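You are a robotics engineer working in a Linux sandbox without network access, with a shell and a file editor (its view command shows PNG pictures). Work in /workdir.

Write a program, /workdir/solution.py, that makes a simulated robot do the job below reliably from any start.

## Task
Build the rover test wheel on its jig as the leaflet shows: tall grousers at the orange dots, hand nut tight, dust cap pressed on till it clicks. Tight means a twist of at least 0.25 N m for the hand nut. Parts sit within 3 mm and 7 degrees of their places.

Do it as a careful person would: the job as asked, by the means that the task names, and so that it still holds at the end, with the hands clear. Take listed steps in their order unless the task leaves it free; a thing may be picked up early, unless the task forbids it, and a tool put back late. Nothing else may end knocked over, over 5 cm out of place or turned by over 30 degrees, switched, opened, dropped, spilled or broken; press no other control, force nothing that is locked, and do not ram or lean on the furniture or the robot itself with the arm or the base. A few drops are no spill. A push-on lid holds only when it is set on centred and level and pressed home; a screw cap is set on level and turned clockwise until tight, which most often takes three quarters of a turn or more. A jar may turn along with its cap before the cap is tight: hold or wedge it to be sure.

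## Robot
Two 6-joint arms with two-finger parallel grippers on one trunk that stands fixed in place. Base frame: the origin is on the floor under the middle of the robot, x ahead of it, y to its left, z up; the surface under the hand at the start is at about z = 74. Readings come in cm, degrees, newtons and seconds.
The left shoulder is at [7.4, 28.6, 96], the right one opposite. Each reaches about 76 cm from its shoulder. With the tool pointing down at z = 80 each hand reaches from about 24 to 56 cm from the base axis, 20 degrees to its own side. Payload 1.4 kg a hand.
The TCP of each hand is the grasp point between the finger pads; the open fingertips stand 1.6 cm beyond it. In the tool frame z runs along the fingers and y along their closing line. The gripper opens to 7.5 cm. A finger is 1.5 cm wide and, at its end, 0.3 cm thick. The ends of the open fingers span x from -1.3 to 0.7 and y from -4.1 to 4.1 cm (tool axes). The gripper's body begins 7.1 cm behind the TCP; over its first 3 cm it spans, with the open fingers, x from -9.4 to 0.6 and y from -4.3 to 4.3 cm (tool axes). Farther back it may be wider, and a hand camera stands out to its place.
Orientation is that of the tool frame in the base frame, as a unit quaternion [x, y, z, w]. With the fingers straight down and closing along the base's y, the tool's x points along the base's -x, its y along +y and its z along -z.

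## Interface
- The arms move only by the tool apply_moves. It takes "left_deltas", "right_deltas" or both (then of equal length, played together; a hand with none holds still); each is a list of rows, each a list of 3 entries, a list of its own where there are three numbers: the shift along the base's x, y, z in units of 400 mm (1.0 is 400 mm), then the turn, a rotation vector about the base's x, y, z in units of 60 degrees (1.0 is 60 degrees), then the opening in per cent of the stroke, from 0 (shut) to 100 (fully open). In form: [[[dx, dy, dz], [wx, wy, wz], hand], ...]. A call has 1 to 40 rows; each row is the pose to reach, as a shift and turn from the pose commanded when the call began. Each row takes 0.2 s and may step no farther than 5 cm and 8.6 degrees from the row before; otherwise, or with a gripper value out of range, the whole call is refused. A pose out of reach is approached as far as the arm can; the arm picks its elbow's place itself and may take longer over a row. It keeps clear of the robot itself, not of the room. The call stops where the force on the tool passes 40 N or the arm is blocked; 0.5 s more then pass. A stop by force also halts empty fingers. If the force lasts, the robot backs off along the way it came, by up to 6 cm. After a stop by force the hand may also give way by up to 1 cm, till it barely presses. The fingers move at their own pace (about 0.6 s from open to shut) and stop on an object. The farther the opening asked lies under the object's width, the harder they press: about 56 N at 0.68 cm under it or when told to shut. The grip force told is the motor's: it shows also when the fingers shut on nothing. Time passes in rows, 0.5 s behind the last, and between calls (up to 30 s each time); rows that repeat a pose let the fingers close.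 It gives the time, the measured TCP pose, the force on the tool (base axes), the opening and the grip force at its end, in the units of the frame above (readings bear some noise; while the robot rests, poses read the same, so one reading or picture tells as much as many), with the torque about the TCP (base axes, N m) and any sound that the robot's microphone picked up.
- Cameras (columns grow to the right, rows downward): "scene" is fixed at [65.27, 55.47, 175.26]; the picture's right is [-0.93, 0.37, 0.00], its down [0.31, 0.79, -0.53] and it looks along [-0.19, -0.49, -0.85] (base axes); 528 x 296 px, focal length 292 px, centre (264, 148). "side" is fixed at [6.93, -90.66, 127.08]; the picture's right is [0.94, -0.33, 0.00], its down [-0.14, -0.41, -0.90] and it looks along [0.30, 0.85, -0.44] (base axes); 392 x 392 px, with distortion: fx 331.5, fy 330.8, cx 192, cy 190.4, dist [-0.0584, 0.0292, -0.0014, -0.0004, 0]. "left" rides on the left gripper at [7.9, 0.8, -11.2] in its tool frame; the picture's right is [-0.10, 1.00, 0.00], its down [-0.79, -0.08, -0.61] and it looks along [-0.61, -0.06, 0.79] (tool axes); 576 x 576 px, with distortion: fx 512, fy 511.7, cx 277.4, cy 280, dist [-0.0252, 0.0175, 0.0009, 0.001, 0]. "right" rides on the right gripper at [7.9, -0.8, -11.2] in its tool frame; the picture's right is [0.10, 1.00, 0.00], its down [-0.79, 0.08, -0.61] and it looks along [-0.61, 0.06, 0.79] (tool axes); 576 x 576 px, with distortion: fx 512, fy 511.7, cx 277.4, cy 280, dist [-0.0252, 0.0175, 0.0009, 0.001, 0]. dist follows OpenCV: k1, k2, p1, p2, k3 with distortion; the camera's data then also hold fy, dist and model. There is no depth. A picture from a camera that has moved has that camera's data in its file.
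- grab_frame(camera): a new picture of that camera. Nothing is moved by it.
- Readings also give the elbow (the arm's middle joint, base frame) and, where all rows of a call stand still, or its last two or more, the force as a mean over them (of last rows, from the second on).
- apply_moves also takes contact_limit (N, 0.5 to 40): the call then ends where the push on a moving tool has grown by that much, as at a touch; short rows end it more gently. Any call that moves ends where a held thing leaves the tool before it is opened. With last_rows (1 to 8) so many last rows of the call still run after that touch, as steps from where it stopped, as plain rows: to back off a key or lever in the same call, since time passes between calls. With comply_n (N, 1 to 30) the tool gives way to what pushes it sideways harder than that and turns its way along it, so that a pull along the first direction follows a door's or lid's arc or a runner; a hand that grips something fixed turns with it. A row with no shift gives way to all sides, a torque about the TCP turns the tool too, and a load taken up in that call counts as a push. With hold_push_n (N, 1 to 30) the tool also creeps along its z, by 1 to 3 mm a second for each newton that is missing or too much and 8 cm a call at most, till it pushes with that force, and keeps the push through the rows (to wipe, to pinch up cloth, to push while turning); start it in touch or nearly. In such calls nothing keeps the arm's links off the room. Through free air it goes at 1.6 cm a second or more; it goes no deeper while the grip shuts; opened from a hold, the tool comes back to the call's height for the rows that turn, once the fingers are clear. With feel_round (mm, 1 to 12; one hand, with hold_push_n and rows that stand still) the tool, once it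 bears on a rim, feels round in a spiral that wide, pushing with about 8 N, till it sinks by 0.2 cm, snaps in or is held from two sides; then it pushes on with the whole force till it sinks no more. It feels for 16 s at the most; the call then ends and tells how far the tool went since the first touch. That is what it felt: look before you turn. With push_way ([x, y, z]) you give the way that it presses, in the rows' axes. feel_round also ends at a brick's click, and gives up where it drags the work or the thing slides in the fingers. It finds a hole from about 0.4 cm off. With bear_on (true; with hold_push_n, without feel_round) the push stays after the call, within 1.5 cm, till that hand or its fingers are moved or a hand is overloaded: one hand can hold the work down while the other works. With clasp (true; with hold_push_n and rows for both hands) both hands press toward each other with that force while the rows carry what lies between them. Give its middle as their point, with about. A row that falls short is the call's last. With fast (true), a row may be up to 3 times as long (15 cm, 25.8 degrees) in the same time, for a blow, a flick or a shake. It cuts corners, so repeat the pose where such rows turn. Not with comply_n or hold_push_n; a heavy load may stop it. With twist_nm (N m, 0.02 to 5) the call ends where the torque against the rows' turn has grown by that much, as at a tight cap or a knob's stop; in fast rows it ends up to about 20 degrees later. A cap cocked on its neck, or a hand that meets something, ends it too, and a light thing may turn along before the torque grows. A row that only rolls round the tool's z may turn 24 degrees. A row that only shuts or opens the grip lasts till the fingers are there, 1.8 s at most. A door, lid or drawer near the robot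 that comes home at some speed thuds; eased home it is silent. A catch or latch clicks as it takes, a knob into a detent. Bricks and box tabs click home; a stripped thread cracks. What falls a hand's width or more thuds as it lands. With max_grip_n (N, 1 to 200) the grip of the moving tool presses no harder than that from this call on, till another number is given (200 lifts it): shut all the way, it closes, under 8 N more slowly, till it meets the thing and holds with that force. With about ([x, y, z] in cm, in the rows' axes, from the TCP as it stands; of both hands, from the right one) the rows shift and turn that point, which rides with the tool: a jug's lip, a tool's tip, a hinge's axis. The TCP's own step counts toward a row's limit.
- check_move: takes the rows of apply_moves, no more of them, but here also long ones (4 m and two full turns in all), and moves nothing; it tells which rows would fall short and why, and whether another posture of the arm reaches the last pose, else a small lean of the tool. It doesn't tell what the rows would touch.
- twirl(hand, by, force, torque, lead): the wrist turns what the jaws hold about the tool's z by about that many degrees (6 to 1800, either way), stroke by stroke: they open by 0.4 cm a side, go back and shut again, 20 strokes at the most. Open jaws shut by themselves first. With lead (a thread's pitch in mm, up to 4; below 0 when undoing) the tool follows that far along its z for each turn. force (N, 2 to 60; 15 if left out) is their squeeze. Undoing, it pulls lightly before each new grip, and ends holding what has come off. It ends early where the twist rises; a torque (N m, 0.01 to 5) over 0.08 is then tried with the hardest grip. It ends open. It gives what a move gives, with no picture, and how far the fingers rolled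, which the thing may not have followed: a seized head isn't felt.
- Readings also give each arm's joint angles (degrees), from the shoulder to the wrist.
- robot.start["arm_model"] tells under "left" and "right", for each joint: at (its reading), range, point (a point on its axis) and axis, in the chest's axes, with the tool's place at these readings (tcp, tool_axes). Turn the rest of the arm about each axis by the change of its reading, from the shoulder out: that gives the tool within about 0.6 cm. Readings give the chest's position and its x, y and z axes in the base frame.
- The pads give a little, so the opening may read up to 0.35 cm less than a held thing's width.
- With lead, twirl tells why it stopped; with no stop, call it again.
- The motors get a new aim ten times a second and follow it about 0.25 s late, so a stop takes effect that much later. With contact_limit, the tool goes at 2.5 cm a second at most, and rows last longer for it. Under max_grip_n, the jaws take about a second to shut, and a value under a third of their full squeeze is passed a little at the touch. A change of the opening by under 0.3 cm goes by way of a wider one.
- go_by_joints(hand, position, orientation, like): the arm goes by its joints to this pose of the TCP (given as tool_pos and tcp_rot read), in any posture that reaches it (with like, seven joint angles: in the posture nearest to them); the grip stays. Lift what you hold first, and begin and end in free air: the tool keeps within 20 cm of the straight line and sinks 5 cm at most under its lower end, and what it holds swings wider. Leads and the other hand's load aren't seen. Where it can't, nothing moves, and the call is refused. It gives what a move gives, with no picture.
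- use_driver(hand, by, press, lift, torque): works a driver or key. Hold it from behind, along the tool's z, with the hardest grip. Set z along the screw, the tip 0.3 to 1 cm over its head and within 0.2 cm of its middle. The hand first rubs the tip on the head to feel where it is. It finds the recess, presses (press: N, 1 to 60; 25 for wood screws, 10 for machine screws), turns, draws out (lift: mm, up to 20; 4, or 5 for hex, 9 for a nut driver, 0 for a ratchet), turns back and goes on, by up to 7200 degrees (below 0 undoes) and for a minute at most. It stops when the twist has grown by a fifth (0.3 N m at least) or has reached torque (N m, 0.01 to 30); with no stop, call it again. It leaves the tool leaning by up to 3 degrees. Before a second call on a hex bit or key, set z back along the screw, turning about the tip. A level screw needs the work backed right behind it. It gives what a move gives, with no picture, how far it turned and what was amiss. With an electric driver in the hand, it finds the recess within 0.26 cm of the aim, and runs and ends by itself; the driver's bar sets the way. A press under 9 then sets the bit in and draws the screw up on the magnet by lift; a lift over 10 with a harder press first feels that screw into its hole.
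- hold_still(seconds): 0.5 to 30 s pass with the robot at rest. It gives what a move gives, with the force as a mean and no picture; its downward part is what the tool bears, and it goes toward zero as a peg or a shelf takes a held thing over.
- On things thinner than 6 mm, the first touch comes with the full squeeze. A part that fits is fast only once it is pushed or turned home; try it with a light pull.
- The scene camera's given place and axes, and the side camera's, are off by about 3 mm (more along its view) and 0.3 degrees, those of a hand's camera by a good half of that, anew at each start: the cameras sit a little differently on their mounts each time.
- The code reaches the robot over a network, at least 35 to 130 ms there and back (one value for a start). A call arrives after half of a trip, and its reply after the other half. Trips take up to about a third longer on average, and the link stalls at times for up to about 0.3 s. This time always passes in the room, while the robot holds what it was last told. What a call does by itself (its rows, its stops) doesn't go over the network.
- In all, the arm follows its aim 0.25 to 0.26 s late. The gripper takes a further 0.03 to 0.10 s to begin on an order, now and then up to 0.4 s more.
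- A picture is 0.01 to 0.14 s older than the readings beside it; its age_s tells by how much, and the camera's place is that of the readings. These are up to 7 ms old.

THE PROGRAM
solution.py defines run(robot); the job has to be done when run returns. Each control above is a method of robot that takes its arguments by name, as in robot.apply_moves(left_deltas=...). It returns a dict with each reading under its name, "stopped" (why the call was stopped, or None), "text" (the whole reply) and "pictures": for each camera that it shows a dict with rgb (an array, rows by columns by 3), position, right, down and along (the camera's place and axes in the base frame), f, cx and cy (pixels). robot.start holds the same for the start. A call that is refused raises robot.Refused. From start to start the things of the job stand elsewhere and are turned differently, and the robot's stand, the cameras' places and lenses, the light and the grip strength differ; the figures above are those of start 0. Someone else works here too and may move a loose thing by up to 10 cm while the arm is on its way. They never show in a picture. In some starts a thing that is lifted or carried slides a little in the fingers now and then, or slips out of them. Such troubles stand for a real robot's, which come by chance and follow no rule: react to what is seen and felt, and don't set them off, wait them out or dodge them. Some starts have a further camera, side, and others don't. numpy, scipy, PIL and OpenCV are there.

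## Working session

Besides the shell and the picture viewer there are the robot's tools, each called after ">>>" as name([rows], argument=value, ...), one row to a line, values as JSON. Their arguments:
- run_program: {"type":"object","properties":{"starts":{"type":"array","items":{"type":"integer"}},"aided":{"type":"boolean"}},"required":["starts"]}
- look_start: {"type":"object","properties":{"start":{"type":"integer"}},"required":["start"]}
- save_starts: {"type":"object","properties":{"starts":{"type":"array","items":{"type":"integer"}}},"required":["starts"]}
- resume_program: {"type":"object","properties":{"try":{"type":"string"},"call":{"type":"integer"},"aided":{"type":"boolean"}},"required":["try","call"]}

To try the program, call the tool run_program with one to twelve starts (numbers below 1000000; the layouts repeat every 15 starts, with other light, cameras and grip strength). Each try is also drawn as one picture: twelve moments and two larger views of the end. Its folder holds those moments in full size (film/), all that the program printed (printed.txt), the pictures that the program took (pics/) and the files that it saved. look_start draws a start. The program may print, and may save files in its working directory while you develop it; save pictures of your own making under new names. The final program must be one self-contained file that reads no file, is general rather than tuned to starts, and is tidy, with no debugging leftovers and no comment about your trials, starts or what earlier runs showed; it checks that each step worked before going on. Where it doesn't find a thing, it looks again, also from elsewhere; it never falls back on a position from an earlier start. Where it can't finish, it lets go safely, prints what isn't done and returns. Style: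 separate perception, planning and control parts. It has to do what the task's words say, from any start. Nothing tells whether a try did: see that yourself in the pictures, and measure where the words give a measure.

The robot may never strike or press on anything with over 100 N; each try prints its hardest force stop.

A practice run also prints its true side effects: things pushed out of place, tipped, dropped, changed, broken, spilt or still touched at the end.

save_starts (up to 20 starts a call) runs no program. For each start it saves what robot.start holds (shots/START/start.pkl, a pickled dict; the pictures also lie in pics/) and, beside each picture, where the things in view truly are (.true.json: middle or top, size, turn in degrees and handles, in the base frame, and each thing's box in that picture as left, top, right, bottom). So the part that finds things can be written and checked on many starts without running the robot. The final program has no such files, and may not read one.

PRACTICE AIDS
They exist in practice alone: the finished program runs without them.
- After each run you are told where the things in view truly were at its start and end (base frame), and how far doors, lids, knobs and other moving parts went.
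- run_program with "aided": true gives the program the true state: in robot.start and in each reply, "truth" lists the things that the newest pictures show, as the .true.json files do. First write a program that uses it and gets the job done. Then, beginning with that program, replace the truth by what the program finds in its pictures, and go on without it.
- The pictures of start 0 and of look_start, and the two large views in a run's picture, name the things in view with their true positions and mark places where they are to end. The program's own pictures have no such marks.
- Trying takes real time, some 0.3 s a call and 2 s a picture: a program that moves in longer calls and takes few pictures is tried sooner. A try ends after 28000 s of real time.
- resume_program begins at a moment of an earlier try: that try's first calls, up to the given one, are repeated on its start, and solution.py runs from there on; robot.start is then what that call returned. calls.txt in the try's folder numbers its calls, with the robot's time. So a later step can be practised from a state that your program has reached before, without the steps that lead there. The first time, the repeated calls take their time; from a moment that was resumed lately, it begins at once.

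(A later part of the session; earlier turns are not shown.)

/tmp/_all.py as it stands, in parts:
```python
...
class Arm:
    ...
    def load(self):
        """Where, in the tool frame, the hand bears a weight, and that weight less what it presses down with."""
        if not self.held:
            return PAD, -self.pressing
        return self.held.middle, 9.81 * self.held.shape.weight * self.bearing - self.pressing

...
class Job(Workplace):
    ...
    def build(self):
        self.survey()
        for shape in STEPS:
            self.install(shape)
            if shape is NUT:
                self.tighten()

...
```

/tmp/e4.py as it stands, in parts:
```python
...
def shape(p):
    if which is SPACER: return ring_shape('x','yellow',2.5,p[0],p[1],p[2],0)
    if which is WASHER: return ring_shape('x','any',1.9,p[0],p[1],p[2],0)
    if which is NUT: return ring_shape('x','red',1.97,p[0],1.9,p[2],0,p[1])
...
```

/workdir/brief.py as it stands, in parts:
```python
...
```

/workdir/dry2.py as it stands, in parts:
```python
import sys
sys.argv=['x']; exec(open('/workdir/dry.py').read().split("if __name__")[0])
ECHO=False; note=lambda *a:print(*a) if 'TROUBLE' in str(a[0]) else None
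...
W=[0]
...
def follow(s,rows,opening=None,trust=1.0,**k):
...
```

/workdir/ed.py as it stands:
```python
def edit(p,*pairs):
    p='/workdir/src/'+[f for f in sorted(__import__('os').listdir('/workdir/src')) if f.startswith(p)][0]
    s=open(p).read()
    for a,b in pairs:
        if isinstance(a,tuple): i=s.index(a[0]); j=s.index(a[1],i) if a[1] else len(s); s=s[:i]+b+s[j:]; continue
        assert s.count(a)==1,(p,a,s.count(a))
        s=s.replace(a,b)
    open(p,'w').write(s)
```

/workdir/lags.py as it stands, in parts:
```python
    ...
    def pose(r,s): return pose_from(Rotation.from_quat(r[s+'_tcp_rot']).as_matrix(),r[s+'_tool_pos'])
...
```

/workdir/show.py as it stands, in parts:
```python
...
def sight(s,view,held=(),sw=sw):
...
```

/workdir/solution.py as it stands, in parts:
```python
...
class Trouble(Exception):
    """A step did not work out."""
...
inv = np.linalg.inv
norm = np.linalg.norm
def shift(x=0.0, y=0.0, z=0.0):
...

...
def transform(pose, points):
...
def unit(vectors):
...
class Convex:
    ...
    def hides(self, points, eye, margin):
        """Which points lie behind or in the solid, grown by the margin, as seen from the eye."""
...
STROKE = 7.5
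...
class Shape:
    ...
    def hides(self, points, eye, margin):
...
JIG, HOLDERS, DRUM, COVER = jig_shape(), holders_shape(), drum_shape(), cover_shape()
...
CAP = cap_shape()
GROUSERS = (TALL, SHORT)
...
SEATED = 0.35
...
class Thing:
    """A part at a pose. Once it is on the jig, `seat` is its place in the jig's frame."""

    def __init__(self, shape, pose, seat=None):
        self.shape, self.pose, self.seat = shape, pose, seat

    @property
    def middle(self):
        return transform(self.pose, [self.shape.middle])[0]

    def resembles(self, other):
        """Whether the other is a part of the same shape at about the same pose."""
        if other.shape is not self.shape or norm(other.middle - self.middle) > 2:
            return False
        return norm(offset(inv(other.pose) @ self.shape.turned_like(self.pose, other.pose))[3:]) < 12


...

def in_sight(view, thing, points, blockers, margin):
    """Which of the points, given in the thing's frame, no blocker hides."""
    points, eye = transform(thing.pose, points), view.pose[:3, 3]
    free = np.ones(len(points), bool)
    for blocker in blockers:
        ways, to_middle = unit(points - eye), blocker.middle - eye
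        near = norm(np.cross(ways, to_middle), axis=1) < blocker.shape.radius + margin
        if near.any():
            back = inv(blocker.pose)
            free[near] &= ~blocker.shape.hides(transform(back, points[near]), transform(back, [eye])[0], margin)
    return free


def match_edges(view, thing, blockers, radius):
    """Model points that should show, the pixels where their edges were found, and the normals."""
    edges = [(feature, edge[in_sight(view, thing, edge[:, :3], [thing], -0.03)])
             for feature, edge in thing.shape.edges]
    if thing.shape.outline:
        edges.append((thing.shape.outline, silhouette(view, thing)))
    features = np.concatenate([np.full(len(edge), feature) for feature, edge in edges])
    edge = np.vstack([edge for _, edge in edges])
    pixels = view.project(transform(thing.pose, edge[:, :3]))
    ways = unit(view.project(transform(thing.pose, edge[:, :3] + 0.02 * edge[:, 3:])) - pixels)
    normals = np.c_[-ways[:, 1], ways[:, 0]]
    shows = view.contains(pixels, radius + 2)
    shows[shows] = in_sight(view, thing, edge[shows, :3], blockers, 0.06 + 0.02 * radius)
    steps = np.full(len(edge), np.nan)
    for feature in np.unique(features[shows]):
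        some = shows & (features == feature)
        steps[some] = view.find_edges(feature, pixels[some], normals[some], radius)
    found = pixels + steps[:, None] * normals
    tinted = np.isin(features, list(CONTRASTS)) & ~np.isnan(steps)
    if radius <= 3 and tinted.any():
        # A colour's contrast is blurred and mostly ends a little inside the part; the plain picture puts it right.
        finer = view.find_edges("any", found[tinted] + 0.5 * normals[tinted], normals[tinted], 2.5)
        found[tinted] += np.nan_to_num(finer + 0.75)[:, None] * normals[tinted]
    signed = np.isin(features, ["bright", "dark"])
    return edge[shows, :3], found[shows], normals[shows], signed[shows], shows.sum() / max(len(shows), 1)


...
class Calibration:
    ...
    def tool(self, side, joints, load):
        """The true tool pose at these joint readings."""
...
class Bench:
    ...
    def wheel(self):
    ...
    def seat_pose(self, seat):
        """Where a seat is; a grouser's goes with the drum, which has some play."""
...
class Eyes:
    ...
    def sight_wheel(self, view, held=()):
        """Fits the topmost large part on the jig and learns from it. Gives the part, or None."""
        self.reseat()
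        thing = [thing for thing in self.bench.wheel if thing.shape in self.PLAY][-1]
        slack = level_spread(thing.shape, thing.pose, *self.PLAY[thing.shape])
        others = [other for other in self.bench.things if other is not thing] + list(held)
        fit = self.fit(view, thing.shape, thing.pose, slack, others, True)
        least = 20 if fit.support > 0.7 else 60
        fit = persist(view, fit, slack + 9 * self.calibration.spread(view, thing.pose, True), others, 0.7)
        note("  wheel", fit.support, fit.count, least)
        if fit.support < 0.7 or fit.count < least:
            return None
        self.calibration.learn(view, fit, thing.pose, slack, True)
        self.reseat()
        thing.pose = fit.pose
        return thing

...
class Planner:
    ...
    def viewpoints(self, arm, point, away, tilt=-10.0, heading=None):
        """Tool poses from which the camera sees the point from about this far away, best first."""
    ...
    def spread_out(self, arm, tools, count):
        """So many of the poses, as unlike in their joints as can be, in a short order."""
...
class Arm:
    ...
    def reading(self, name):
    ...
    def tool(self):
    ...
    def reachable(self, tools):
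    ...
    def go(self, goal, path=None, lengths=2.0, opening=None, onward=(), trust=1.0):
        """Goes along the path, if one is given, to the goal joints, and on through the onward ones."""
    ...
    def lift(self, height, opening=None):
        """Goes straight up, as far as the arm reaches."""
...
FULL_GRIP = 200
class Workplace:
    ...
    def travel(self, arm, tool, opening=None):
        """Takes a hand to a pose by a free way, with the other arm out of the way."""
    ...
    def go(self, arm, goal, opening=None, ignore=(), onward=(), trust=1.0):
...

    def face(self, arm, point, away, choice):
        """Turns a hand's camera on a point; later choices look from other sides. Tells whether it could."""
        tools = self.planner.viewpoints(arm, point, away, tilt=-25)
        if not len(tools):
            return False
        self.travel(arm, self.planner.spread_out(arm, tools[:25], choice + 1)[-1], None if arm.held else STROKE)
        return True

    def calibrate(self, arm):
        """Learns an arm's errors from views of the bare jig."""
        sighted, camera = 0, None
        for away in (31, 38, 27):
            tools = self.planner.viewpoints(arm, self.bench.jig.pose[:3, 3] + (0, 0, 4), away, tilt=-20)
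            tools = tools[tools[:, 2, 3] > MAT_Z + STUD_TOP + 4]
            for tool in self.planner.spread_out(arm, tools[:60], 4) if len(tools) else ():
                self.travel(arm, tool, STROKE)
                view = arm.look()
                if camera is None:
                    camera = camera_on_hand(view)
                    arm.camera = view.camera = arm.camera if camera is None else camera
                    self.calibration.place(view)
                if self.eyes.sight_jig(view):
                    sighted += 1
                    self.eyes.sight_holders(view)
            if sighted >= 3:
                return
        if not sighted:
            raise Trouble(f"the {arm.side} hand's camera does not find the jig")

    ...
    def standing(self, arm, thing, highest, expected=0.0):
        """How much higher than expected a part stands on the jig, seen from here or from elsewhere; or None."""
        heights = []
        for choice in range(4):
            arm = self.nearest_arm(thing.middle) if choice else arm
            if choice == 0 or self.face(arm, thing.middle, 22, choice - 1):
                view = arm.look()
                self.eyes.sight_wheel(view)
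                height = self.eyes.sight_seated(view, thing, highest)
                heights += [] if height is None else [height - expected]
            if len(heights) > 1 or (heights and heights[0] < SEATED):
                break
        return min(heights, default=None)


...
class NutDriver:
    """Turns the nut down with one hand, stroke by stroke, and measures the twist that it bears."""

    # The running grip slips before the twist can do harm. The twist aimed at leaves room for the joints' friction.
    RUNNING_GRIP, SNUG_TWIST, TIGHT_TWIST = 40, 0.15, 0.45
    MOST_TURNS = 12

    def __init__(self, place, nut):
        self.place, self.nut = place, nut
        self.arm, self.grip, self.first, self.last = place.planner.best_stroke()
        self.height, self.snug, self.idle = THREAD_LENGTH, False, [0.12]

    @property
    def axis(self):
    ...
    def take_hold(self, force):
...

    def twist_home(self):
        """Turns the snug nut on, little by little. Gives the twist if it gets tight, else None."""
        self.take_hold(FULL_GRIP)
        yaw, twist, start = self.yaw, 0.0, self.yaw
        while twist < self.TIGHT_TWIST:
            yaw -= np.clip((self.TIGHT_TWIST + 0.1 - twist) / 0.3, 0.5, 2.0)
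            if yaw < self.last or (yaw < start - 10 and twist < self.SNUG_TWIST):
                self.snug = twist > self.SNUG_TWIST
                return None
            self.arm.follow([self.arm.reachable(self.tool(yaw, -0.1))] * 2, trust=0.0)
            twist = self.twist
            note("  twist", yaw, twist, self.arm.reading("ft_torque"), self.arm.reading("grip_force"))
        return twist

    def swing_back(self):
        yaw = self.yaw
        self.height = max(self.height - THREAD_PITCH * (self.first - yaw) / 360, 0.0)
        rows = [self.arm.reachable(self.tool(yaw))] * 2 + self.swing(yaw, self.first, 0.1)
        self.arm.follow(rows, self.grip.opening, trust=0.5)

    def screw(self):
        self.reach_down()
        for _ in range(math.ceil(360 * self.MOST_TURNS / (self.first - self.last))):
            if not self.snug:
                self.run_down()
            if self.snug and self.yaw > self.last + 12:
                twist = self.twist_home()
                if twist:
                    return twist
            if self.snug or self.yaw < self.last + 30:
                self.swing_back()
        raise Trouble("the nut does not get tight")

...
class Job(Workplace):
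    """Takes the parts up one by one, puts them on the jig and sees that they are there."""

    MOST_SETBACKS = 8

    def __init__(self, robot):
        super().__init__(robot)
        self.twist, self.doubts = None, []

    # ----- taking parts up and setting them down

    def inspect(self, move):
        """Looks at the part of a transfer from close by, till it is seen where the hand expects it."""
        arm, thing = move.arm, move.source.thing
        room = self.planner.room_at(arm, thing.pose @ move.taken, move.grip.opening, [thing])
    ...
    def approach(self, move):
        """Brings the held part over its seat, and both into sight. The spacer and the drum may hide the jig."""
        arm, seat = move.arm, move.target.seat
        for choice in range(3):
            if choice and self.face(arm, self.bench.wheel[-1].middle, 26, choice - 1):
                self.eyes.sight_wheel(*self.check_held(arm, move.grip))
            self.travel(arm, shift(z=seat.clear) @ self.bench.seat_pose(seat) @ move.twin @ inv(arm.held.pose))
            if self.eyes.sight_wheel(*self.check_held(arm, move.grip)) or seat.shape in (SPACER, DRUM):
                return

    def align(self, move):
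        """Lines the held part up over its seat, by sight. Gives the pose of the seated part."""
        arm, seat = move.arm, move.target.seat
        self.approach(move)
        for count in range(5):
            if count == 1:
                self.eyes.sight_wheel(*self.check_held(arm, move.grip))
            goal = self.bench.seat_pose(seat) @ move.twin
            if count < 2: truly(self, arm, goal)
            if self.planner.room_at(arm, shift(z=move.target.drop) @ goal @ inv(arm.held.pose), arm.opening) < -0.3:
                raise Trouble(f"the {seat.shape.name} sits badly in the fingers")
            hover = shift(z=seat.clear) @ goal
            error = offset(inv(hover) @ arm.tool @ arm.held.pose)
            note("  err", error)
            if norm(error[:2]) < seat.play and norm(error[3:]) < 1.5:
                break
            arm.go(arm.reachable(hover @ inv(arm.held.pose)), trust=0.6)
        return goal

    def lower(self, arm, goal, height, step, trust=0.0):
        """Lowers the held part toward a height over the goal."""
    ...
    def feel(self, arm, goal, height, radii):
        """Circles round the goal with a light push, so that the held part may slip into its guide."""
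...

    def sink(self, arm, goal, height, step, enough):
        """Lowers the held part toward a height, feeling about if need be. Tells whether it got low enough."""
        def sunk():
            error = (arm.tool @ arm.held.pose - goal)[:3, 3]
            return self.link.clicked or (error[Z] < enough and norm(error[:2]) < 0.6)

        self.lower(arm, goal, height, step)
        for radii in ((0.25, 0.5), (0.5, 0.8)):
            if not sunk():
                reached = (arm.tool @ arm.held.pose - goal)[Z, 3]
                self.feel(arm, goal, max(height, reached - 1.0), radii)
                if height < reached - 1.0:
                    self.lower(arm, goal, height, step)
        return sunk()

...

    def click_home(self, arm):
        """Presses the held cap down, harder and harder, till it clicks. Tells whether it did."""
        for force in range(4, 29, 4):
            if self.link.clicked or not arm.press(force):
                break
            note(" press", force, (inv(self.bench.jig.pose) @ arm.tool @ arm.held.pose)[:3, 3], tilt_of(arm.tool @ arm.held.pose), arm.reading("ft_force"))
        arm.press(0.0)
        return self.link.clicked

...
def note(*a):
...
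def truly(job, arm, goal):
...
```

```bash
cd /workdir && cat > /tmp/e1.py <<'EOF'
import sys; sys.path.insert(0,'/workdir')
from ed import edit
edit('h',
("    RUNNING_GRIP, SNUG_TWIST, TIGHT_TWIST = 40, 0.15, 0.45\n","    RUNNING_GRIP, SNUG_TWIST, TIGHT_TWIST = 40, 0.15, 0.55\n"),
(("    def twist_home(self):","    def swing_back(self):"),'''    def twist_home(self):
        """Turns the snug nut on, little by little. Gives the twist if it gets tight, else None."""
        self.take_hold(FULL_GRIP)
        twists = []
        for yaw in np.arange(self.yaw - 2, self.last, -2.0):
            self.arm.follow([self.arm.reachable(self.tool(yaw, -0.1))] * 2, trust=0.0)
            twists.append(self.twist)
            note("  twist", yaw, twists[-1], self.arm.reading("ft_torque"), self.arm.reading("grip_force"))
            # One reading may be far too high, so the twist has to last for three steps.
            if len(twists) >= 3 and min(twists[-3:]) >= self.TIGHT_TWIST:
                return min(twists[-3:])
            if len(twists) >= 6 and np.median(twists[-3:]) < self.SNUG_TWIST:
                self.snug = False
                break
        return None

'''),
("            if self.snug and self.yaw > self.last + 12:","            if self.snug and self.yaw > self.last + 14:"),
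("    MOST_SETBACKS = 8\n","""    MOST_SETBACKS = 8
    # The camera is least sure of depth, so a grouser is tried this far beyond its slot along the line of sight.
    GROUSER_AIMS = (0.04, 0.2, -0.13, 0.04, 0.3)
"""),
('''    def align(self, move):
        """Lines the held part up over its seat, by sight. Gives the pose of the seated part."""
''','''    def align(self, move, beyond):
        """Lines the held part up by sight, so far beyond its seat. Gives the pose that it is aimed at."""
'''),
('''            goal = self.bench.seat_pose(seat) @ move.twin
            if count < 2: truly(self, arm, goal)
''','''            goal = self.bench.seat_pose(seat) @ move.twin
            if count < 2: truly(self, arm, goal)
            goal = shift(*beyond * unit((goal - arm.tool @ arm.camera)[:2, 3])) @ goal
'''),
(("    def sink(self, arm, goal, height, step, enough):","    def click_home(self, arm):"),'''    def sink(self, arm, goal, height, step, enough, feeling=True):
        """Lowers the held part toward a height, feeling about if need be. Tells whether it got low enough."""
        def sunk():
            error = (arm.tool @ arm.held.pose - goal)[:3, 3]
            return self.link.clicked or (error[Z] < enough and norm(error[:2]) < 0.6)

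        self.lower(arm, goal, height, step)
        for radii in ((0.25, 0.5), (0.5, 0.8)) if feeling else ():
            if not sunk():
                reached = (arm.tool @ arm.held.pose - goal)[Z, 3]
                self.feel(arm, goal, max(height, reached - 1.0), radii)
                if height < reached - 1.0:
                    self.lower(arm, goal, height, step)
        return sunk()

    def enter(self, arm, seat, goal):
        """Lowers the held part into the mouth of its guide. Tells whether it went in."""
        if seat.clear > seat.entry + 2:
            self.lower(arm, goal, seat.entry + 0.8, 1.2, trust=0.7)
        slotted = seat.shape in GROUSERS
        sunk = self.sink(arm, goal, seat.entry - 1.2, 0.4, seat.entry - 0.6, feeling=not slotted)
        outside = slotted and (inv(self.bench.seat_pose(seat)) @ arm.tool @ arm.held.pose)[X, 3] > 0.35
        return sunk and not outside

    def insert(self, move):
        """Threads the held part on to its guide and takes it down to where it is let go."""
        arm, seat, drop = move.arm, move.target.seat, move.target.drop
        self.link.sounds.clear()
        for beyond in self.GROUSER_AIMS if seat.shape in GROUSERS else (0.0, 0.1, -0.1):
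            goal = self.align(move, beyond)
            if self.enter(arm, seat, goal):
                if seat.shape is CAP:
                    if self.click_home(arm):
                        return
                elif self.sink(arm, goal, drop or -0.4, 0.9, drop + 1.0 if drop else SEATED):
                    return
            arm.lift(max(seat.clear - (arm.tool @ arm.held.pose - goal)[Z, 3], 0.5))
        raise Trouble(f"the {seat.shape.name} does not go in")

'''),
(("    def face(self, arm, point, away, choice):","    def calibrate(self, arm):"),'''    def face(self, arm, thing, away, choice):
        """Turns a hand's camera on a thing; later choices look from other sides. Tells whether it could."""
        tools = self.planner.viewpoints(arm, thing.middle, away, tilt=-25)
        if not len(tools):
            return False
        corners = np.unique(thing.shape.corners.round(1), axis=0)
        others = [other for other in self.bench.things if other is not thing]
        shown = np.array([in_sight(eye, thing, corners, others, 0.0).mean() for eye in (tools @ arm.camera)[:, :3, 3]])
        tools = tools[shown >= 0.8 * shown.max()]
        self.travel(arm, self.planner.spread_out(arm, tools[:25], choice + 1)[-1], None if arm.held else STROKE)
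        return True

'''),
("self.face(arm, thing.middle, 22, choice - 1)","self.face(arm, thing, 22, choice - 1)"),
("self.face(arm, self.bench.wheel[-1].middle, 26, choice - 1)","self.face(arm, self.bench.landmark, 26, choice - 1)"),
)
edit('d',
('''def in_sight(view, thing, points, blockers, margin):
    """Which of the points, given in the thing's frame, no blocker hides."""
    points, eye = transform(thing.pose, points), view.pose[:3, 3]
''','''def in_sight(eye, thing, points, blockers, margin):
    """Which of the points, given in the thing's frame, no blocker hides from the eye."""
    points = transform(thing.pose, points)
'''),
("edge[in_sight(view, thing, edge[:, :3], [thing], -0.03)]","edge[in_sight(view.pose[:3, 3], thing, edge[:, :3], [thing], -0.03)]"),
("in_sight(view, thing, edge[shows, :3], blockers, 0.06 + 0.02 * radius)","in_sight(view.pose[:3, 3], thing, edge[shows, :3], blockers, 0.06 + 0.02 * radius)"),
)
edit('e',
('''    @property
    def things(self):
''','''    @property
    def landmark(self):
        """The topmost large part on the jig."""
        return [thing for thing in self.wheel if thing.shape in (JIG, DRUM, COVER)][-1]

    @property
    def things(self):
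'''),
("        thing = [thing for thing in self.bench.wheel if thing.shape in self.PLAY][-1]\n","        thing = self.bench.landmark\n"),
)
EOF
python /tmp/e1.py && grep -n "in_sight" *.py src/*.py | grep -v solution.py | cut -c1-150; sed -i 's/^Arm.twist=.*/Arm.twist=lambda s,p: (N.append(0),0.1 if N[0]%6 else .1*(len(N)%12))[1]/' dry2.py; time python dry2.py
```

```text
src/d_vision.py:122:def in_sight(eye, thing, points, blockers, margin):
src/d_vision.py:137:    edges = [(feature, edge[in_sight(view.pose[:3, 3], thing, edge[:, :3], [thing], -0.03)])
src/d_vision.py:147:    shows[shows] = in_sight(view.pose[:3, 3], thing, edge[shows, :3], blockers, 0.06 + 0.02 * radius)
src/h_task.py:68:        shown = np.array([in_sight(eye, thing, corners, others, 0.0).mean() for eye in (tools @ arm.camera)[:, :3, 3]])
The wheel is built: the hand nut bore 0.60 N m and the dust cap clicked.
0 472.0000000000003 13.208144185999998
The wheel is built: the hand nut bore 0.60 N m and the dust cap clicked.
1 498.2000000000003 17.247301557
real	0m29.243s
user	0m31.093s
sys	0m0.116s
```

```bash
cd /workdir && python -c "import dev; dev.build()"
```

```text
(no output)
```

>>> run_program(starts=[30,17,19,21,26,28,29], aided=true)

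```text
start 30: the program ran to its end; ended at 890 s after 424 calls; force stops 0; side effects: none; picture: runs/020_start30/film.png
truly, at the start (base frame, cm): hub spacer middle [29.5, -0.6, 75.8], turned -131.0 degrees; wheel drum middle [46.6, 38.4, 78.0], turned -111.0 degrees; tall grouser middle [26.5, 8.8, 77.8], turned -94.0 degrees; short grouser middle [32.4, -12.1, 77.8], turned 113.0 degrees; tall grouser middle [35.7, 17.0, 77.8], turned 169.0 degrees; short grouser middle [32.6, -19.3, 77.8], turned -139.0 degrees; tall grouser middle [23.0, 22.8, 76.8], turned 69.0 degrees; short grouser middle [29.6, -22.8, 77.8], turned -180.0 degrees; tall grouser middle [31.6, 25.6, 77.8], turned -67.0 degrees; short grouser middle [24.0, -26.2, 77.8], turned -171.0 degrees; tall grouser middle [32.3, 33.1, 77.8], turned -7.0 degrees; short grouser middle [32.9, -37.7, 77.8], turned -88.0 degrees; wheel cover middle [47.0, -36.3, 75.8], turned -90.0 degrees; thick washer middle [53.0, -20.3, 76.3], turned -90.0 degrees; hand nut middle [41.3, -20.1, 75.9], turned 11.0 degrees; dust cap middle [38.0, 11.7, 75.8], turned 94.0 degrees
truly, at the end (base frame, cm): hub spacer middle [45.4, -1.8, 79.8], turned -160.0 degrees; wheel drum middle [45.5, -1.8, 80.6], turned -164.0 degrees; tall grouser middle [48.1, -10.9, 80.7], turned -74.0 degrees; short grouser middle [53.0, 3.3, 80.7], turned 34.0 degrees; tall grouser middle [48.8, 7.1, 80.7], turned 70.0 degrees; short grouser middle [36.5, -1.4, 80.7], turned 178.0 degrees; tall grouser middle [38.1, 4.1, 80.7], turned 142.0 degrees; short grouser middle [43.1, 6.9, 80.7], turned 105.0 degrees; tall grouser middle [37.6, -7.1, 80.7], turned -146.0 degrees; short grouser middle [42.4, -10.2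, 80.7], turned -110.0 degrees; tall grouser middle [54.9, -2.2, 80.7], turned -2.0 degrees; short grouser middle [52.6, -7.4, 80.7], turned -39.0 degrees; wheel cover middle [45.5, -1.8, 84.4], turned -20.0 degrees; thick washer middle [45.5, -1.7, 85.5], turned -67.0 degrees; hand nut middle [45.5, -1.8, 86.7], turned -42.0 degrees; dust cap middle [45.5, -1.8, 88.7], turned 80.0 degrees
The wheel is built: the hand nut bore 0.58 N m and the dust cap clicked.

start 17: the program ran to its end; ended at 1115 s after 511 calls; force stops 0; side effects: none; picture: runs/020_start17/film.png
truly, at the start (base frame, cm): hub spacer middle [62.8, 8.4, 75.8], turned 105.0 degrees; wheel drum middle [54.7, 32.1, 78.0], turned 92.0 degrees; tall grouser middle [41.0, -2.5, 77.8], turned -68.0 degrees; short grouser middle [41.5, -9.8, 77.8], turned 28.0 degrees; tall grouser middle [35.1, 3.9, 77.8], turned 90.0 degrees; short grouser middle [46.9, -24.2, 77.8], turned 25.0 degrees; tall grouser middle [47.0, 10.2, 77.8], turned -31.0 degrees; short grouser middle [43.8, -28.3, 77.8], turned -111.0 degrees; tall grouser middle [47.0, 18.0, 77.8], turned -57.0 degrees; short grouser middle [34.4, -30.4, 77.8], turned -61.0 degrees; tall grouser middle [37.2, 23.9, 77.8], turned 85.0 degrees; short grouser middle [33.8, -38.9, 77.8], turned 163.0 degrees; wheel cover middle [57.5, -46.2, 75.8], turned -24.0 degrees; thick washer middle [63.0, -25.3, 76.3], turned -90.0 degrees; hand nut middle [53.4, -24.0, 75.9], turned 162.0 degrees; dust cap middle [52.2, 16.7, 75.8], turned 107.0 degrees
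truly, at the end (base frame, cm): hub spacer middle [55.6, -6.8, 79.8], turned 60.0 degrees; wheel drum middle [55.5, -6.8, 80.6], turned 53.0 degrees; tall grouser middle [48.1, -1.0, 80.7], turned 143.0 degrees; short grouser middle [52.9, 1.8, 80.7], turned 106.0 degrees; tall grouser middle [65.0, -7.0, 80.7], turned -1.0 degrees; short grouser middle [63.0, -1.7, 80.7], turned 35.0 degrees; tall grouser middle [58.3, -15.9, 80.7], turned -73.0 degrees; tall grouser middle [47.7, -12.1, 80.7], turned -145.0 degrees; short grouser middle [52.5, -15.3, 80.7], turned -109.0 degrees; tall grouser middle [58.7, 2.1, 80.7], turned 71.0 degrees; short grouser middle [46.5, -6.6, 80.7], turned 179.0 degrees; wheel cover middle [55.5, -6.8, 84.4], turned -19.0 degrees; thick washer middle [55.5, -6.7, 85.4], turned -65.0 degrees; hand nut middle [55.5, -6.8, 86.7], turned 81.0 degrees; dust cap middle [55.5, -6.8, 88.7], turned 92.0 degrees
Not done: a short grouser is not seen to sit in its place.

start 19: the program ran to its end; ended at 901 s after 399 calls; force stops 0; side effects: none; picture: runs/020_start19/film.png
truly, at the start (base frame, cm): hub spacer middle [53.5, 18.9, 75.8], turned 67.0 degrees; wheel drum middle [41.3, 40.9, 78.0], turned 179.0 degrees; tall grouser middle [24.6, 7.4, 77.8], turned -51.0 degrees; short grouser middle [27.7, -5.3, 77.8], turned 20.0 degrees; tall grouser middle [25.9, 14.4, 77.8], turned -48.0 degrees; short grouser middle [25.2, -9.7, 77.8], turned 84.0 degrees; tall grouser middle [33.2, 20.9, 77.8], turned -7.0 degrees; short grouser middle [28.5, -21.6, 77.8], turned -79.0 degrees; tall grouser middle [28.5, 22.5, 77.8], turned -5.0 degrees; short grouser middle [37.5, -24.8, 77.8], turned -1.0 degrees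; tall grouser middle [29.3, 38.4, 77.8], turned 103.0 degrees; short grouser middle [26.8, -37.5, 77.8], turned 100.0 degrees; wheel cover middle [43.0, -46.2, 75.8], turned -27.0 degrees; thick washer middle [53.0, -20.3, 76.3], turned -90.0 degrees; hand nut middle [38.9, -17.5, 75.9], turned -31.0 degrees; dust cap middle [43.5, 14.0, 75.8], turned -154.0 degrees
truly, at the end (base frame, cm): hub spacer middle [45.4, -1.7, 79.8], turned 51.0 degrees; wheel drum middle [45.5, -1.8, 80.6], turned 125.0 degrees; tall grouser middle [48.2, -10.8, 80.7], turned -73.0 degrees; short grouser middle [52.9, 3.3, 80.7], turned 33.0 degrees; tall grouser middle [37.7, -7.1, 80.7], turned -145.0 degrees; tall grouser middle [55.0, -2.0, 80.7], turned -1.0 degrees; short grouser middle [42.6, -10.3, 80.7], turned -109.0 degrees; tall grouser middle [48.7, 7.1, 80.7], turned 71.0 degrees; short grouser middle [52.7, -7.2, 80.7], turned -37.0 degrees; tall grouser middle [38.0, 4.0, 80.7], turned 143.0 degrees; short grouser middle [36.5, -1.6, 80.7], turned 179.0 degrees; wheel cover middle [45.5, -1.8, 84.4], turned 53.0 degrees; thick washer middle [45.5, -1.7, 85.5], turned -50.0 degrees; hand nut middle [45.5, -1.8, 86.7], turned -57.0 degrees; dust cap middle [45.5, -1.8, 88.7], turned -173.0 degrees
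The wheel is built: the hand nut bore 0.61 N m and the dust cap clicked.

start 21: the program ran to its end; ended at 890 s after 405 calls; force stops 0; side effects: none; picture: runs/020_start21/film.png
truly, at the start (base frame, cm): hub spacer middle [30.1, 40.7, 75.8], turned 11.0 degrees; wheel drum middle [47.0, 37.7, 78.0], turned -90.0 degrees; tall grouser middle [27.8, 11.7, 77.8], turned -1.0 degrees; short grouser middle [31.0, -4.4, 77.8], turned 8.0 degrees; tall grouser middle [35.4, 22.1, 77.8], turned 31.0 degrees; short grouser middle [29.2, -10.8, 77.8], turned -12.0 degrees; tall grouser middle [24.6, 24.2, 77.8], turned -113.0 degrees; short grouser middle [38.3, -17.8, 77.8], turned 114.0 degrees; tall grouser middle [34.8, 33.1, 77.8], turned -140.0 degrees; short grouser middle [34.6, -23.7, 77.8], turned -115.0 degrees; tall grouser middle [29.2, 35.2, 77.8], turned 180.0 degrees; short grouser middle [29.8, -26.6, 77.8], turned -134.0 degrees; wheel cover middle [45.2, -40.2, 75.8], turned -37.0 degrees; thick washer middle [53.0, -15.3, 76.3], turned -90.0 degrees; hand nut middle [46.4, -19.5, 75.9], turned 143.0 degrees; dust cap middle [41.1, 18.0, 75.8], turned 179.0 degrees
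truly, at the end (base frame, cm): hub spacer middle [45.5, 3.3, 79.8], turned 12.0 degrees; wheel drum middle [45.5, 3.2, 80.6], turned -163.0 degrees; tall grouser middle [48.3, -5.8, 80.7], turned -73.0 degrees; short grouser middle [52.9, 8.3, 80.7], turned 35.0 degrees; tall grouser middle [55.0, 3.0, 80.7], turned -1.0 degrees; short grouser middle [42.9, 11.9, 80.7], turned 108.0 degrees; tall grouser middle [37.8, -2.2, 80.7], turned -145.0 degrees; short grouser middle [36.5, 3.4, 80.7], turned 179.0 degrees; tall grouser middle [38.0, 8.9, 80.7], turned 143.0 degrees; short grouser middle [52.7, -2.2, 80.7], turned -37.0 degrees; tall grouser middle [48.6, 12.1, 80.7], turned 71.0 degrees; short grouser middle [42.5, -5.3, 80.7], turned -109.0 degrees; wheel cover middle [45.5, 3.2, 84.4], turned -19.0 degrees; thick washer middle [45.4, 3.2, 85.5], turned -62.0 degrees; hand nut middle [45.5, 3.2, 86.7], turned 93.0 degrees; dust cap middle [45.5, 3.2, 88.7], turned 153.0 degrees
The wheel is built: the hand nut bore 0.59 N m and the dust cap clicked.

start 26: the program ran to its end; ended at 1294 s after 629 calls; force stops 1, the hardest at 40 N; side effects: none; picture: runs/020_start26/film.png
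truly, at the start (base frame, cm): hub spacer middle [61.9, 19.0, 75.8], turned -170.0 degrees; wheel drum middle [57.0, 37.7, 78.0], turned -90.0 degrees; tall grouser middle [48.0, 17.3, 77.8], turned -129.0 degrees; short grouser middle [39.9, 0.9, 77.8], turned -142.0 degrees; tall grouser middle [34.6, 19.1, 77.8], turned -30.0 degrees; short grouser middle [37.1, -11.7, 77.8], turned 73.0 degrees; tall grouser middle [40.8, 26.5, 77.8], turned -30.0 degrees; short grouser middle [36.6, -16.9, 77.8], turned 15.0 degrees; tall grouser middle [36.5, 29.3, 77.8], turned -117.0 degrees; short grouser middle [32.6, -23.1, 76.8], turned -164.0 degrees; tall grouser middle [42.2, 45.9, 77.8], turned 89.0 degrees; short grouser middle [32.0, -27.6, 76.8], turned -79.0 degrees; wheel cover middle [56.7, -40.7, 75.8], turned -147.0 degrees; thick washer middle [63.0, -15.3, 76.3], turned -90.0 degrees; hand nut middle [54.5, -15.3, 75.9], turned 90.0 degrees; dust cap middle [51.5, 21.2, 75.8], turned 90.0 degrees
truly, at the end (base frame, cm): hub spacer middle [55.6, 3.2, 79.8], turned 179.0 degrees; wheel drum middle [55.5, 3.2, 80.6], turned -164.0 degrees; tall grouser middle [47.7, -2.1, 80.7], turned -146.0 degrees; short grouser middle [46.5, 3.5, 80.7], turned 178.0 degrees; tall grouser middle [58.1, -5.9, 80.7], turned -74.0 degrees; short grouser middle [53.0, 11.9, 80.7], turned 106.0 degrees; tall grouser middle [64.9, 2.8, 80.7], turned -2.0 degrees; short grouser middle [63.0, 8.3, 80.7], turned 34.0 degrees; tall grouser middle [48.1, 9.0, 80.7], turned 142.0 degrees; short grouser middle [52.4, -5.3, 80.7], turned -110.0 degrees; tall grouser middle [58.8, 12.1, 80.7], turned 70.0 degrees; short grouser middle [62.6, -2.4, 80.7], turned -38.0 degrees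; wheel cover middle [55.5, 3.2, 84.4], turned -91.0 degrees; thick washer middle [55.5, 3.3, 85.4], turned -63.0 degrees; hand nut middle [55.5, 3.2, 86.7], turned 25.0 degrees; dust cap middle [55.5, 3.2, 88.7], turned 64.0 degrees
Not done: a short grouser is not seen to sit in its place.

start 28: the program ran to its end; ended at 1037 s after 487 calls; force stops 0; side effects: none; picture: runs/020_start28/film.png
truly, at the start (base frame, cm): hub spacer middle [56.7, 12.3, 75.8], turned -92.0 degrees; wheel drum middle [52.0, 32.7, 78.0], turned -90.0 degrees; tall grouser middle [40.5, 11.6, 77.8], turned 54.0 degrees; short grouser middle [30.1, -8.7, 77.8], turned -47.0 degrees; tall grouser middle [33.8, 15.1, 77.8], turned 55.0 degrees; short grouser middle [44.8, -17.4, 77.8], turned -14.0 degrees; tall grouser middle [45.2, 20.6, 77.8], turned 174.0 degrees; short grouser middle [41.6, -21.2, 77.8], turned -51.0 degrees; tall grouser middle [38.6, 23.8, 77.8], turned 27.0 degrees; short grouser middle [25.3, -32.3, 75.0], turned -145.0 degrees; tall grouser middle [30.4, 28.9, 77.8], turned 150.0 degrees; short grouser middle [32.5, -32.7, 77.8], turned -5.0 degrees; wheel cover middle [48.2, -36.6, 75.8], turned -78.0 degrees; thick washer middle [58.0, -20.3, 76.3], turned -90.0 degrees; hand nut middle [49.5, -20.3, 75.9], turned 90.0 degrees; dust cap middle [48.4, 15.2, 75.8], turned 102.0 degrees
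truly, at the end (base frame, cm): hub spacer middle [50.5, -1.7, 79.8], turned -148.0 degrees; wheel drum middle [50.5, -1.8, 80.6], turned -164.0 degrees; tall grouser middle [53.7, 7.1, 80.7], turned 70.0 degrees; short grouser middle [48.0, 6.9, 80.7], turned 106.0 degrees; tall grouser middle [60.0, -2.1, 80.7], turned -2.0 degrees; short grouser middle [47.4, -10.3, 80.7], turned -110.0 degrees; tall grouser middle [42.7, -7.1, 80.7], turned -146.0 degrees; tall grouser middle [53.2, -10.8, 80.7], turned -74.0 degrees; short grouser middle [57.9, 3.3, 80.7], turned 34.0 degrees; tall grouser middle [43.0, 4.0, 80.7], turned 142.0 degrees; short grouser middle [41.5, -1.5, 80.7], turned 178.0 degrees; wheel cover middle [50.5, -1.8, 84.4], turned -20.0 degrees; thick washer middle [50.5, -1.7, 85.4], turned -64.0 degrees; hand nut middle [50.5, -1.8, 86.7], turned 14.0 degrees; dust cap middle [50.5, -1.8, 88.7], turned 85.0 degrees
The wheel is built: the hand nut bore 0.56 N m and the dust cap clicked.

start 29: the program ran to its end; ended at 872 s after 393 calls; force stops 0; side effects: none; picture: runs/020_start29/film.png
truly, at the start (base frame, cm): hub spacer middle [51.5, 32.1, 75.8], turned 85.0 degrees; wheel drum middle [47.0, 47.7, 78.0], turned -90.0 degrees; tall grouser middle [27.5, 22.1, 77.8], turned -9.0 degrees; short grouser middle [29.1, 8.0, 77.8], turned -147.0 degrees; tall grouser middle [33.5, 31.3, 77.8], turned -74.0 degrees; short grouser middle [39.5, -1.4, 77.8], turned 14.0 degrees; tall grouser middle [29.2, 34.2, 77.8], turned 180.0 degrees; short grouser middle [36.9, -6.0, 77.8], turned 23.0 degrees; tall grouser middle [27.0, 38.5, 77.8], turned -70.0 degrees; short grouser middle [27.4, -10.1, 77.8], turned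 -100.0 degrees; tall grouser middle [26.2, 46.6, 77.8], turned -90.0 degrees; short grouser middle [34.5, -20.6, 77.8], turned -31.0 degrees; wheel cover middle [47.0, -21.3, 75.8], turned -90.0 degrees; thick washer middle [53.0, -5.3, 76.3], turned -90.0 degrees; hand nut middle [47.2, -5.3, 75.9], turned 92.0 degrees; dust cap middle [41.5, 31.2, 75.8], turned 90.0 degrees
truly, at the end (base frame, cm): hub spacer middle [45.5, 13.3, 79.8], turned 19.0 degrees; wheel drum middle [45.5, 13.2, 80.6], turned -163.0 degrees; tall grouser middle [48.3, 4.2, 80.7], turned -73.0 degrees; short grouser middle [42.7, 4.7, 80.7], turned -109.0 degrees; tall grouser middle [37.8, 7.7, 80.7], turned -145.0 degrees; short grouser middle [52.8, 18.5, 80.7], turned 35.0 degrees; tall grouser middle [48.5, 22.2, 80.7], turned 71.0 degrees; short grouser middle [42.8, 21.8, 80.7], turned 107.0 degrees; tall grouser middle [55.0, 13.2, 80.7], turned -1.0 degrees; short grouser middle [36.5, 13.3, 80.7], turned 179.0 degrees; tall grouser middle [37.9, 18.9, 80.7], turned 143.0 degrees; short grouser middle [52.8, 7.9, 80.7], turned -37.0 degrees; wheel cover middle [45.5, 13.2, 84.4], turned -19.0 degrees; thick washer middle [45.5, 13.3, 85.5], turned -80.0 degrees; hand nut middle [45.5, 13.2, 86.7], turned 31.0 degrees; dust cap middle [45.5, 13.2, 88.7], turned 72.0 degrees
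The wheel is built: the hand nut bore 0.56 N m and the dust cap clicked.
```

```bash
cd /workdir && python brief.py 020_start17 020_start26 | sed 's/ T\[[^]]*\] cam \[[^]]*\]/ T/g' | cut -c1-200
```

```text
== 020_start17

52 t173 L hub spa seat HELD?0.62 T st 0.10
73 t215 L wheel dru seat T st 0.00
93 t252 R tall gro seat T st -0.03
113 t289 L tall gro seat T st 0.02
132 t322 L tall gro seat T st 0.04
149 t356 R tall gro seat T st 0.12
167 t389 R tall gro seat T st -0.06
187 t425 R short gro seat T st -0.03
205 t455 R short gro seat T st 0.28
224 t487 R short gro seat T st -0.15
242 t521 L short gro seat T st 0.02
261 t556 R short gro seat T st None
350 t749 R wheel cov seat T st -0.00
366 t776 R washer [62 seat T st 0.03
384 t804 R hand nut seat T st 0.09
   455 STOP stopped in row 13 (right hand): the torque grew by the amount asked; the commanded pose is now the measured one [] st -0.01
489 t1071 L dust cap seat T FEEL FEEL
   506 SOUND ['heard: snap'] st 0.07
== 020_start26

52 t171 L hub spa seat T st 0.07
71 t201 L wheel dru seat T st 0.00
88 t233 R tall gro seat T st -0.01
109 t273 L tall gro seat T st 0.08
126 t300 L tall gro seat T T T st 0.12
160 t355 L tall gro seat T st 0.01
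174 t380 L tall gro seat T st -0.07
195 t420 L short gro seat T st 0.17
215 t456 L short gro seat T st 0.23
231 t481 L short gro seat T T T st 0.21
260 t527 L short gro seat HELD?0.59
   270 STOP stopped in row 5 (left hand): the force on the tool passed its limit at 40 N (the readings are from after the stop); the commanded pose is now the measured one []
   270 TROUBLE the left arm was stopped: stopped in row 5 (left hand): the force on the tool passed its limit at 40 N (the readings are from after the stop); the commanded pose 
279 t564 L short gro seat T T st None
390 t800 L short gro seat T T T T T
   432 TROUBLE the short grouser does not go in
441 t885 L short gro stage
454 t908 L short gro seat T st -0.12
473 t943 R wheel cov seat HELD?0.68 HELD?0.69 T st -0.00
491 t974 R washer [62 seat T st 0.03
509 t1003 R hand nut seat T st 0.13
   578 STOP stopped in row 11 (left hand): the torque grew by the amount asked; the commanded pose is now the measured one [] st 0.09
611 t1265 L dust cap seat T
   624 SOUND ['heard: snap'] st 0.09
```

```bash
cd /workdir && cat > final.py <<'EOF'
"""last truth of each seat in an aided run"""
import sys,pickle,numpy as np
for run in sys.argv[1:]:
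    st,log=pickle.load(open(f'runs/{run}/log.pkl','rb'))
    seen={}
    hub=None
    for k,(n,kw,r) in enumerate(log):
        for t in r.get('truth') or []:
            if t['name']=='dust cap': cap=t
    hub=np.array(cap['centre'][:2])
    for k,(n,kw,r) in enumerate(log):
        for t in r.get('truth') or []:
            if 'grouser' in t['name']:
                d=np.array(t['centre'][:2])-hub
                if np.linalg.norm(d)<10 and abs(t['centre'][2]-80.75)<.3:
                    seen[round(np.degrees(np.arctan2(d[1],d[0]))/36)%10]=(t['name'][0],k,round(float(np.linalg.norm(d)),2),t['centre'][2])
    print(run,len(log),len(seen),[seen[a] for a in sorted(seen)])
EOF
python final.py 020_start17 020_start19 020_start28
```

```text
020_start17 511 10 [('t', 510, 9.5, 80.7), ('s', 510, 9.07, 80.7), ('t', 510, 9.46, 80.7), ('s', 510, 8.98, 80.7), ('t', 510, 9.4, 80.7), ('s', 510, 9.0, 80.7), ('t', 510, 9.43, 80.7), ('s', 510, 9.01, 80.7), ('t', 510, 9.52, 80.7), ('s', 510, 9.06, 80.7)]
020_start19 399 10 [('t', 398, 9.5, 80.7), ('s', 398, 8.99, 80.7), ('t', 398, 9.46, 80.7), ('s', 398, 9.05, 80.7), ('t', 398, 9.48, 80.7), ('s', 398, 9.0, 80.7), ('t', 398, 9.43, 80.7), ('s', 398, 8.98, 80.7), ('t', 398, 9.4, 80.7), ('s', 398, 9.0, 80.7)]
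020_start28 487 10 [('t', 486, 9.5, 80.7), ('s', 486, 8.99, 80.7), ('t', 486, 9.46, 80.7), ('s', 486, 9.05, 80.7), ('t', 486, 9.48, 80.7), ('s', 486, 9.0, 80.7), ('t', 486, 9.43, 80.7), ('s', 486, 9.05, 80.7), ('t', 486, 9.4, 80.7), ('s', 486, 8.98, 80.7)]
```

```bash
cd /workdir && awk -F'[][ ]' '$2>=258 && $2<=304' runs/020_start26/notes.txt | cut -c1-190; echo; awk -F'[][ ]' '$2>=260 && $2<=290' runs/020_start17/notes.txt | cut -c1-190
```

```text
[258 t522 cpu106]   wheel 0.97 188.00 20
[258 t522 cpu106]     surprise 1.16
[258 t522 cpu106]   seated short grouser (0.95, 52.0, array([ 0.  , -0.03,  0.21,  0.41,  0.16,  0.97]))
[258 t522 cpu106]  STANDING 0.21
[258 t522 cpu106] snap 258
[260 t527 cpu106]     surprise 11.41
[260 t527 cpu106]   holders 0.96 118.00 [-0.04  0.06  0.01 -0.08  0.08 -0.01]
[260 t527 cpu107] pick left short grouser [ 35.99 -14.83  77.79] change [ 0.15  0.33 -0.41  0.3  -0.38  2.36] cost 1.05 seat
[263 t534 cpu108]  miss [ 0.12 -0.14 -0.08] width 2.00 2.10
[265 t535 cpu108]   held 0.59 74.00 [-0.01 -0.09  0.15  0.16 -0.07  0.18]
[267 t541 cpu108]   held 0.96 114.00 [ 0.01 -0.13  0.19 -4.34  0.35  1.49]
[267 t541 cpu109]   wheel 0.88 171.00 20
[267 t541 cpu109]     surprise 15.58
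[267 t541 cpu109]   TRUE-mine [-0.07  0.2   0.21] z 87.50 tilt 3 cam [-0.05 -0.91 -0.42]
[267 t541 cpu109]   err [-0.11  0.37  0.38 -3.96  0.93  1.78]
[269 t544 cpu109]   held 0.86 102.00 [ 0.01  0.03  0.02 -0.42  0.25  0.23]
[269 t544 cpu111]   wheel 0.53 102.00 60
[269 t544 cpu111]   TRUE-mine [-0.83  1.34 -0.23] z 86.40 tilt 1 cam [-0.09 -0.87 -0.49]
[269 t544 cpu111]   err [-0.22  0.09 -0.43 -0.17  0.77 -0.36]
[270 t548 cpu111] STOP stopped in row 5 (left hand): the force on the tool passed its limit at 40 N (the readings are from after the stop); the commanded pose is now the measured one []
[270 t548 cpu111] TROUBLE the left arm was stopped: stopped in row 5 (left hand): the force on the tool passed its limit at 40 N (the readings are from after the stop); the commanded pose is
[273 t554 cpu112]   held 0.95 114.00 [-0.    0.04  0.08  1.97 -0.46 -0.59]
[273 t554 cpu112]   holders 0.06 7.00 [ 0.19  0.05  0.16 -0.14 -0.21  0.22]
[274 t557 cpu112]  set down [-0.01  0.09  0.08  0.03 -0.07 -0.2 ]
[277 t560 cpu112] snap 277
[279 t564 cpu112]   holders 0.26 19.00 [ 0.11  0.05  0.11 -0.11 -0.13  0.13]
[279 t564 cpu113] pick left short grouser [ 31.68 -26.21  77.35] change [ 0.29 -0.27  0.54 -0.11 -0.27  0.49] cost 1.26 seat
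[282 t571 cpu114]  miss [ 0.7  -0.13  0.44] width 1.29 1.40
[284 t572 cpu114]   held 0.94 130.00 [-0.1  -0.13 -0.03 -3.11  0.09  0.82]
[286 t577 cpu114]   held 0.98 118.00 [ 0.03  0.02 -0.    0.4   0.16 -0.3 ]
[286 t577 cpu114]   wheel 0.00 0.00 60
[288 t581 cpu114]   held 0.92 127.00 [-0.02  0.01 -0.    0.42  0.16 -0.02]
[288 t581 cpu114]   wheel 0.98 357.00 20
[288 t581 cpu114]     surprise 2.14
[290 t585 cpu115]   held 0.95 122.00 [ 0.03  0.   -0.    0.1   0.01 -0.05]
[290 t585 cpu115]   wheel 0.00 0.00 60
[292 t590 cpu115]   held 0.96 134.00 [-0.02  0.01  0.    0.21  0.    0.42]
[292 t590 cpu115]   wheel 0.97 344.00 20
[292 t590 cpu115]     surprise 4.86
[294 t594 cpu115]   held 0.98 126.00 [ 0.02 -0.   -0.01  0.06  0.11 -0.24]
[294 t594 cpu116]   wheel 0.00 0.00 60
[294 t594 cpu116]   TRUE-mine [-0.07  0.22 -0.01] z 86.90 tilt 1 cam [ 0.93 -0.06 -0.36]
[294 t594 cpu116]   err [-0.1  -0.   -0.15  0.73  0.57 -1.11]
[296 t597 cpu116]   held 0.96 132.00 [ 0.02  0.   -0.    0.07  0.35 -0.23]
[296 t597 cpu116]   wheel 0.00 0.00 60
[296 t597 cpu116]   TRUE-mine [-0.14  0.21  0.06] z 87.50 tilt 0 cam [ 0.94 -0.04 -0.35]
[296 t597 cpu116]   err [ 0.11 -0.05  0.36  0.2   0.05  0.12]
[297 t599 cpu116]   err [ 0.09 -0.04  0.   -0.06 -0.17 -0.11]
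[298 t602 cpu116]   err [-0.07 -0.05 -0.08 -0.1   0.08 -0.2 ]
[299 t604 cpu116]   err [ 0.05 -0.11  0.46 -0.08 -0.19 -0.01]
[301 t608 cpu116]  lower 4.40 [ 0.72  0.19  0.76  0.44 -1.92 -0.09]
[304 t612 cpu116]   held 0.97 127.00 [-0.01  0.01  0.    0.23 -0.15  0.06]
[304 t612 cpu116]   wheel 0.00 0.00 60

[261 t556 cpu109]   holders 1.00 15.00 [-0.1   0.02 -0.08 -0.01  0.12  0.05]
[261 t556 cpu109] pick right short grouser [ 46.34 -24.5   77.55] change [ 0.14 -0.29 -0.25 -0.09  0.69  9.45] cost 1.18 seat
[264 t562 cpu109]  miss [ 0.28 -0.04  0.05] width 1.28 1.40
[266 t564 cpu109]   held 0.85 105.00 [-0.06 -0.03  0.1  -0.89 -0.37  0.48]
[268 t568 cpu110]   held 0.98 93.00 [ 0.03  0.01 -0.01  0.5   0.09 -0.18]
[268 t568 cpu110]   wheel 0.93 54.00 20
[268 t568 cpu110]     surprise 1.24
[268 t568 cpu110]   TRUE-mine [-0.07 -0.06  0.07] z 86.80 tilt 0 cam [ 0.94  0.05 -0.34]
[268 t568 cpu110]   err [-0.22 -0.14 -0.31  0.43  0.4   0.47]
[270 t571 cpu110]   held 0.94 116.00 [-0.01  0.    0.    0.02  0.02  0.02]
[270 t571 cpu110]   wheel 0.00 0.00 60
[270 t571 cpu110]   TRUE-mine [-0.06  0.04  0.01] z 87.50 tilt 1 cam [ 0.95  0.03 -0.32]
[270 t571 cpu110]   err [ 0.18 -0.15  0.4  -0.1  -0.5  -0.83]
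[271 t573 cpu110]   err [ 0.07  0.01  0.15 -0.13 -0.07 -0.02]
[272 t575 cpu110]  lower 4.40 [-0.01  0.    0.27 -0.2  -0.3  -0.  ]
[273 t576 cpu110]  lower 2.40 [ 0.07 -0.    0.15 -0.16 -0.19  0.02]
[276 t579 cpu110]   wheel 0.00 0.00 60
[276 t579 cpu110]   seated short grouser (0.17, 18.0, array([ 0.01,  0.06,  4.13, -0.06, -0.33, -1.11]))
[278 t583 cpu111]   wheel 0.92 229.00 20
[278 t583 cpu111]     surprise 0.66
[278 t583 cpu111]   seated short grouser (0.11, 8.0, array([-0.08, -0.09,  4.12,  0.89, -1.01,  0.42]))
[280 t586 cpu111]   wheel 0.90 215.00 20
[280 t586 cpu111]     surprise 0.45
[280 t586 cpu111]   seated short grouser (0.12, 10.0, array([-0.1 , -0.12,  5.03,  0.58, -0.52,  0.41]))
[282 t589 cpu112]   wheel 0.94 222.00 20
[282 t589 cpu112]     surprise 0.56
[282 t589 cpu112]   seated short grouser (0.11, 9.0, array([-0.1 , -0.09,  5.14,  0.6 , -0.31,  0.59]))
[282 t589 cpu112]  STANDING None
[284 t592 cpu112]   holders 0.97 58.00 [ 0.19 -0.1   0.06 -0.04 -0.18 -0.09]
[284 t592 cpu112] search [('short grouser', 0)]
[286 t597 cpu113]     surprise 2.52
[286 t597 cpu113]   holders 0.95 187.00 [-0.   -0.03  0.01  0.05  0.02  0.02]
[286 t597 cpu113] search [('short grouser', 0)]
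[288 t603 cpu114]     surprise 0.65
[288 t603 cpu114]   holders 0.94 135.00 [ 0.   -0.01 -0.01 -0.03 -0.01  0.01]
[288 t603 cpu114] search [('short grouser', 0)]
[290 t607 cpu114]     surprise 2.90
[290 t607 cpu114]   holders 0.99 125.00 [-0.01 -0.01  0.04  0.03  0.02  0.01]
[290 t607 cpu114] search [('short grouser', 0)]
```

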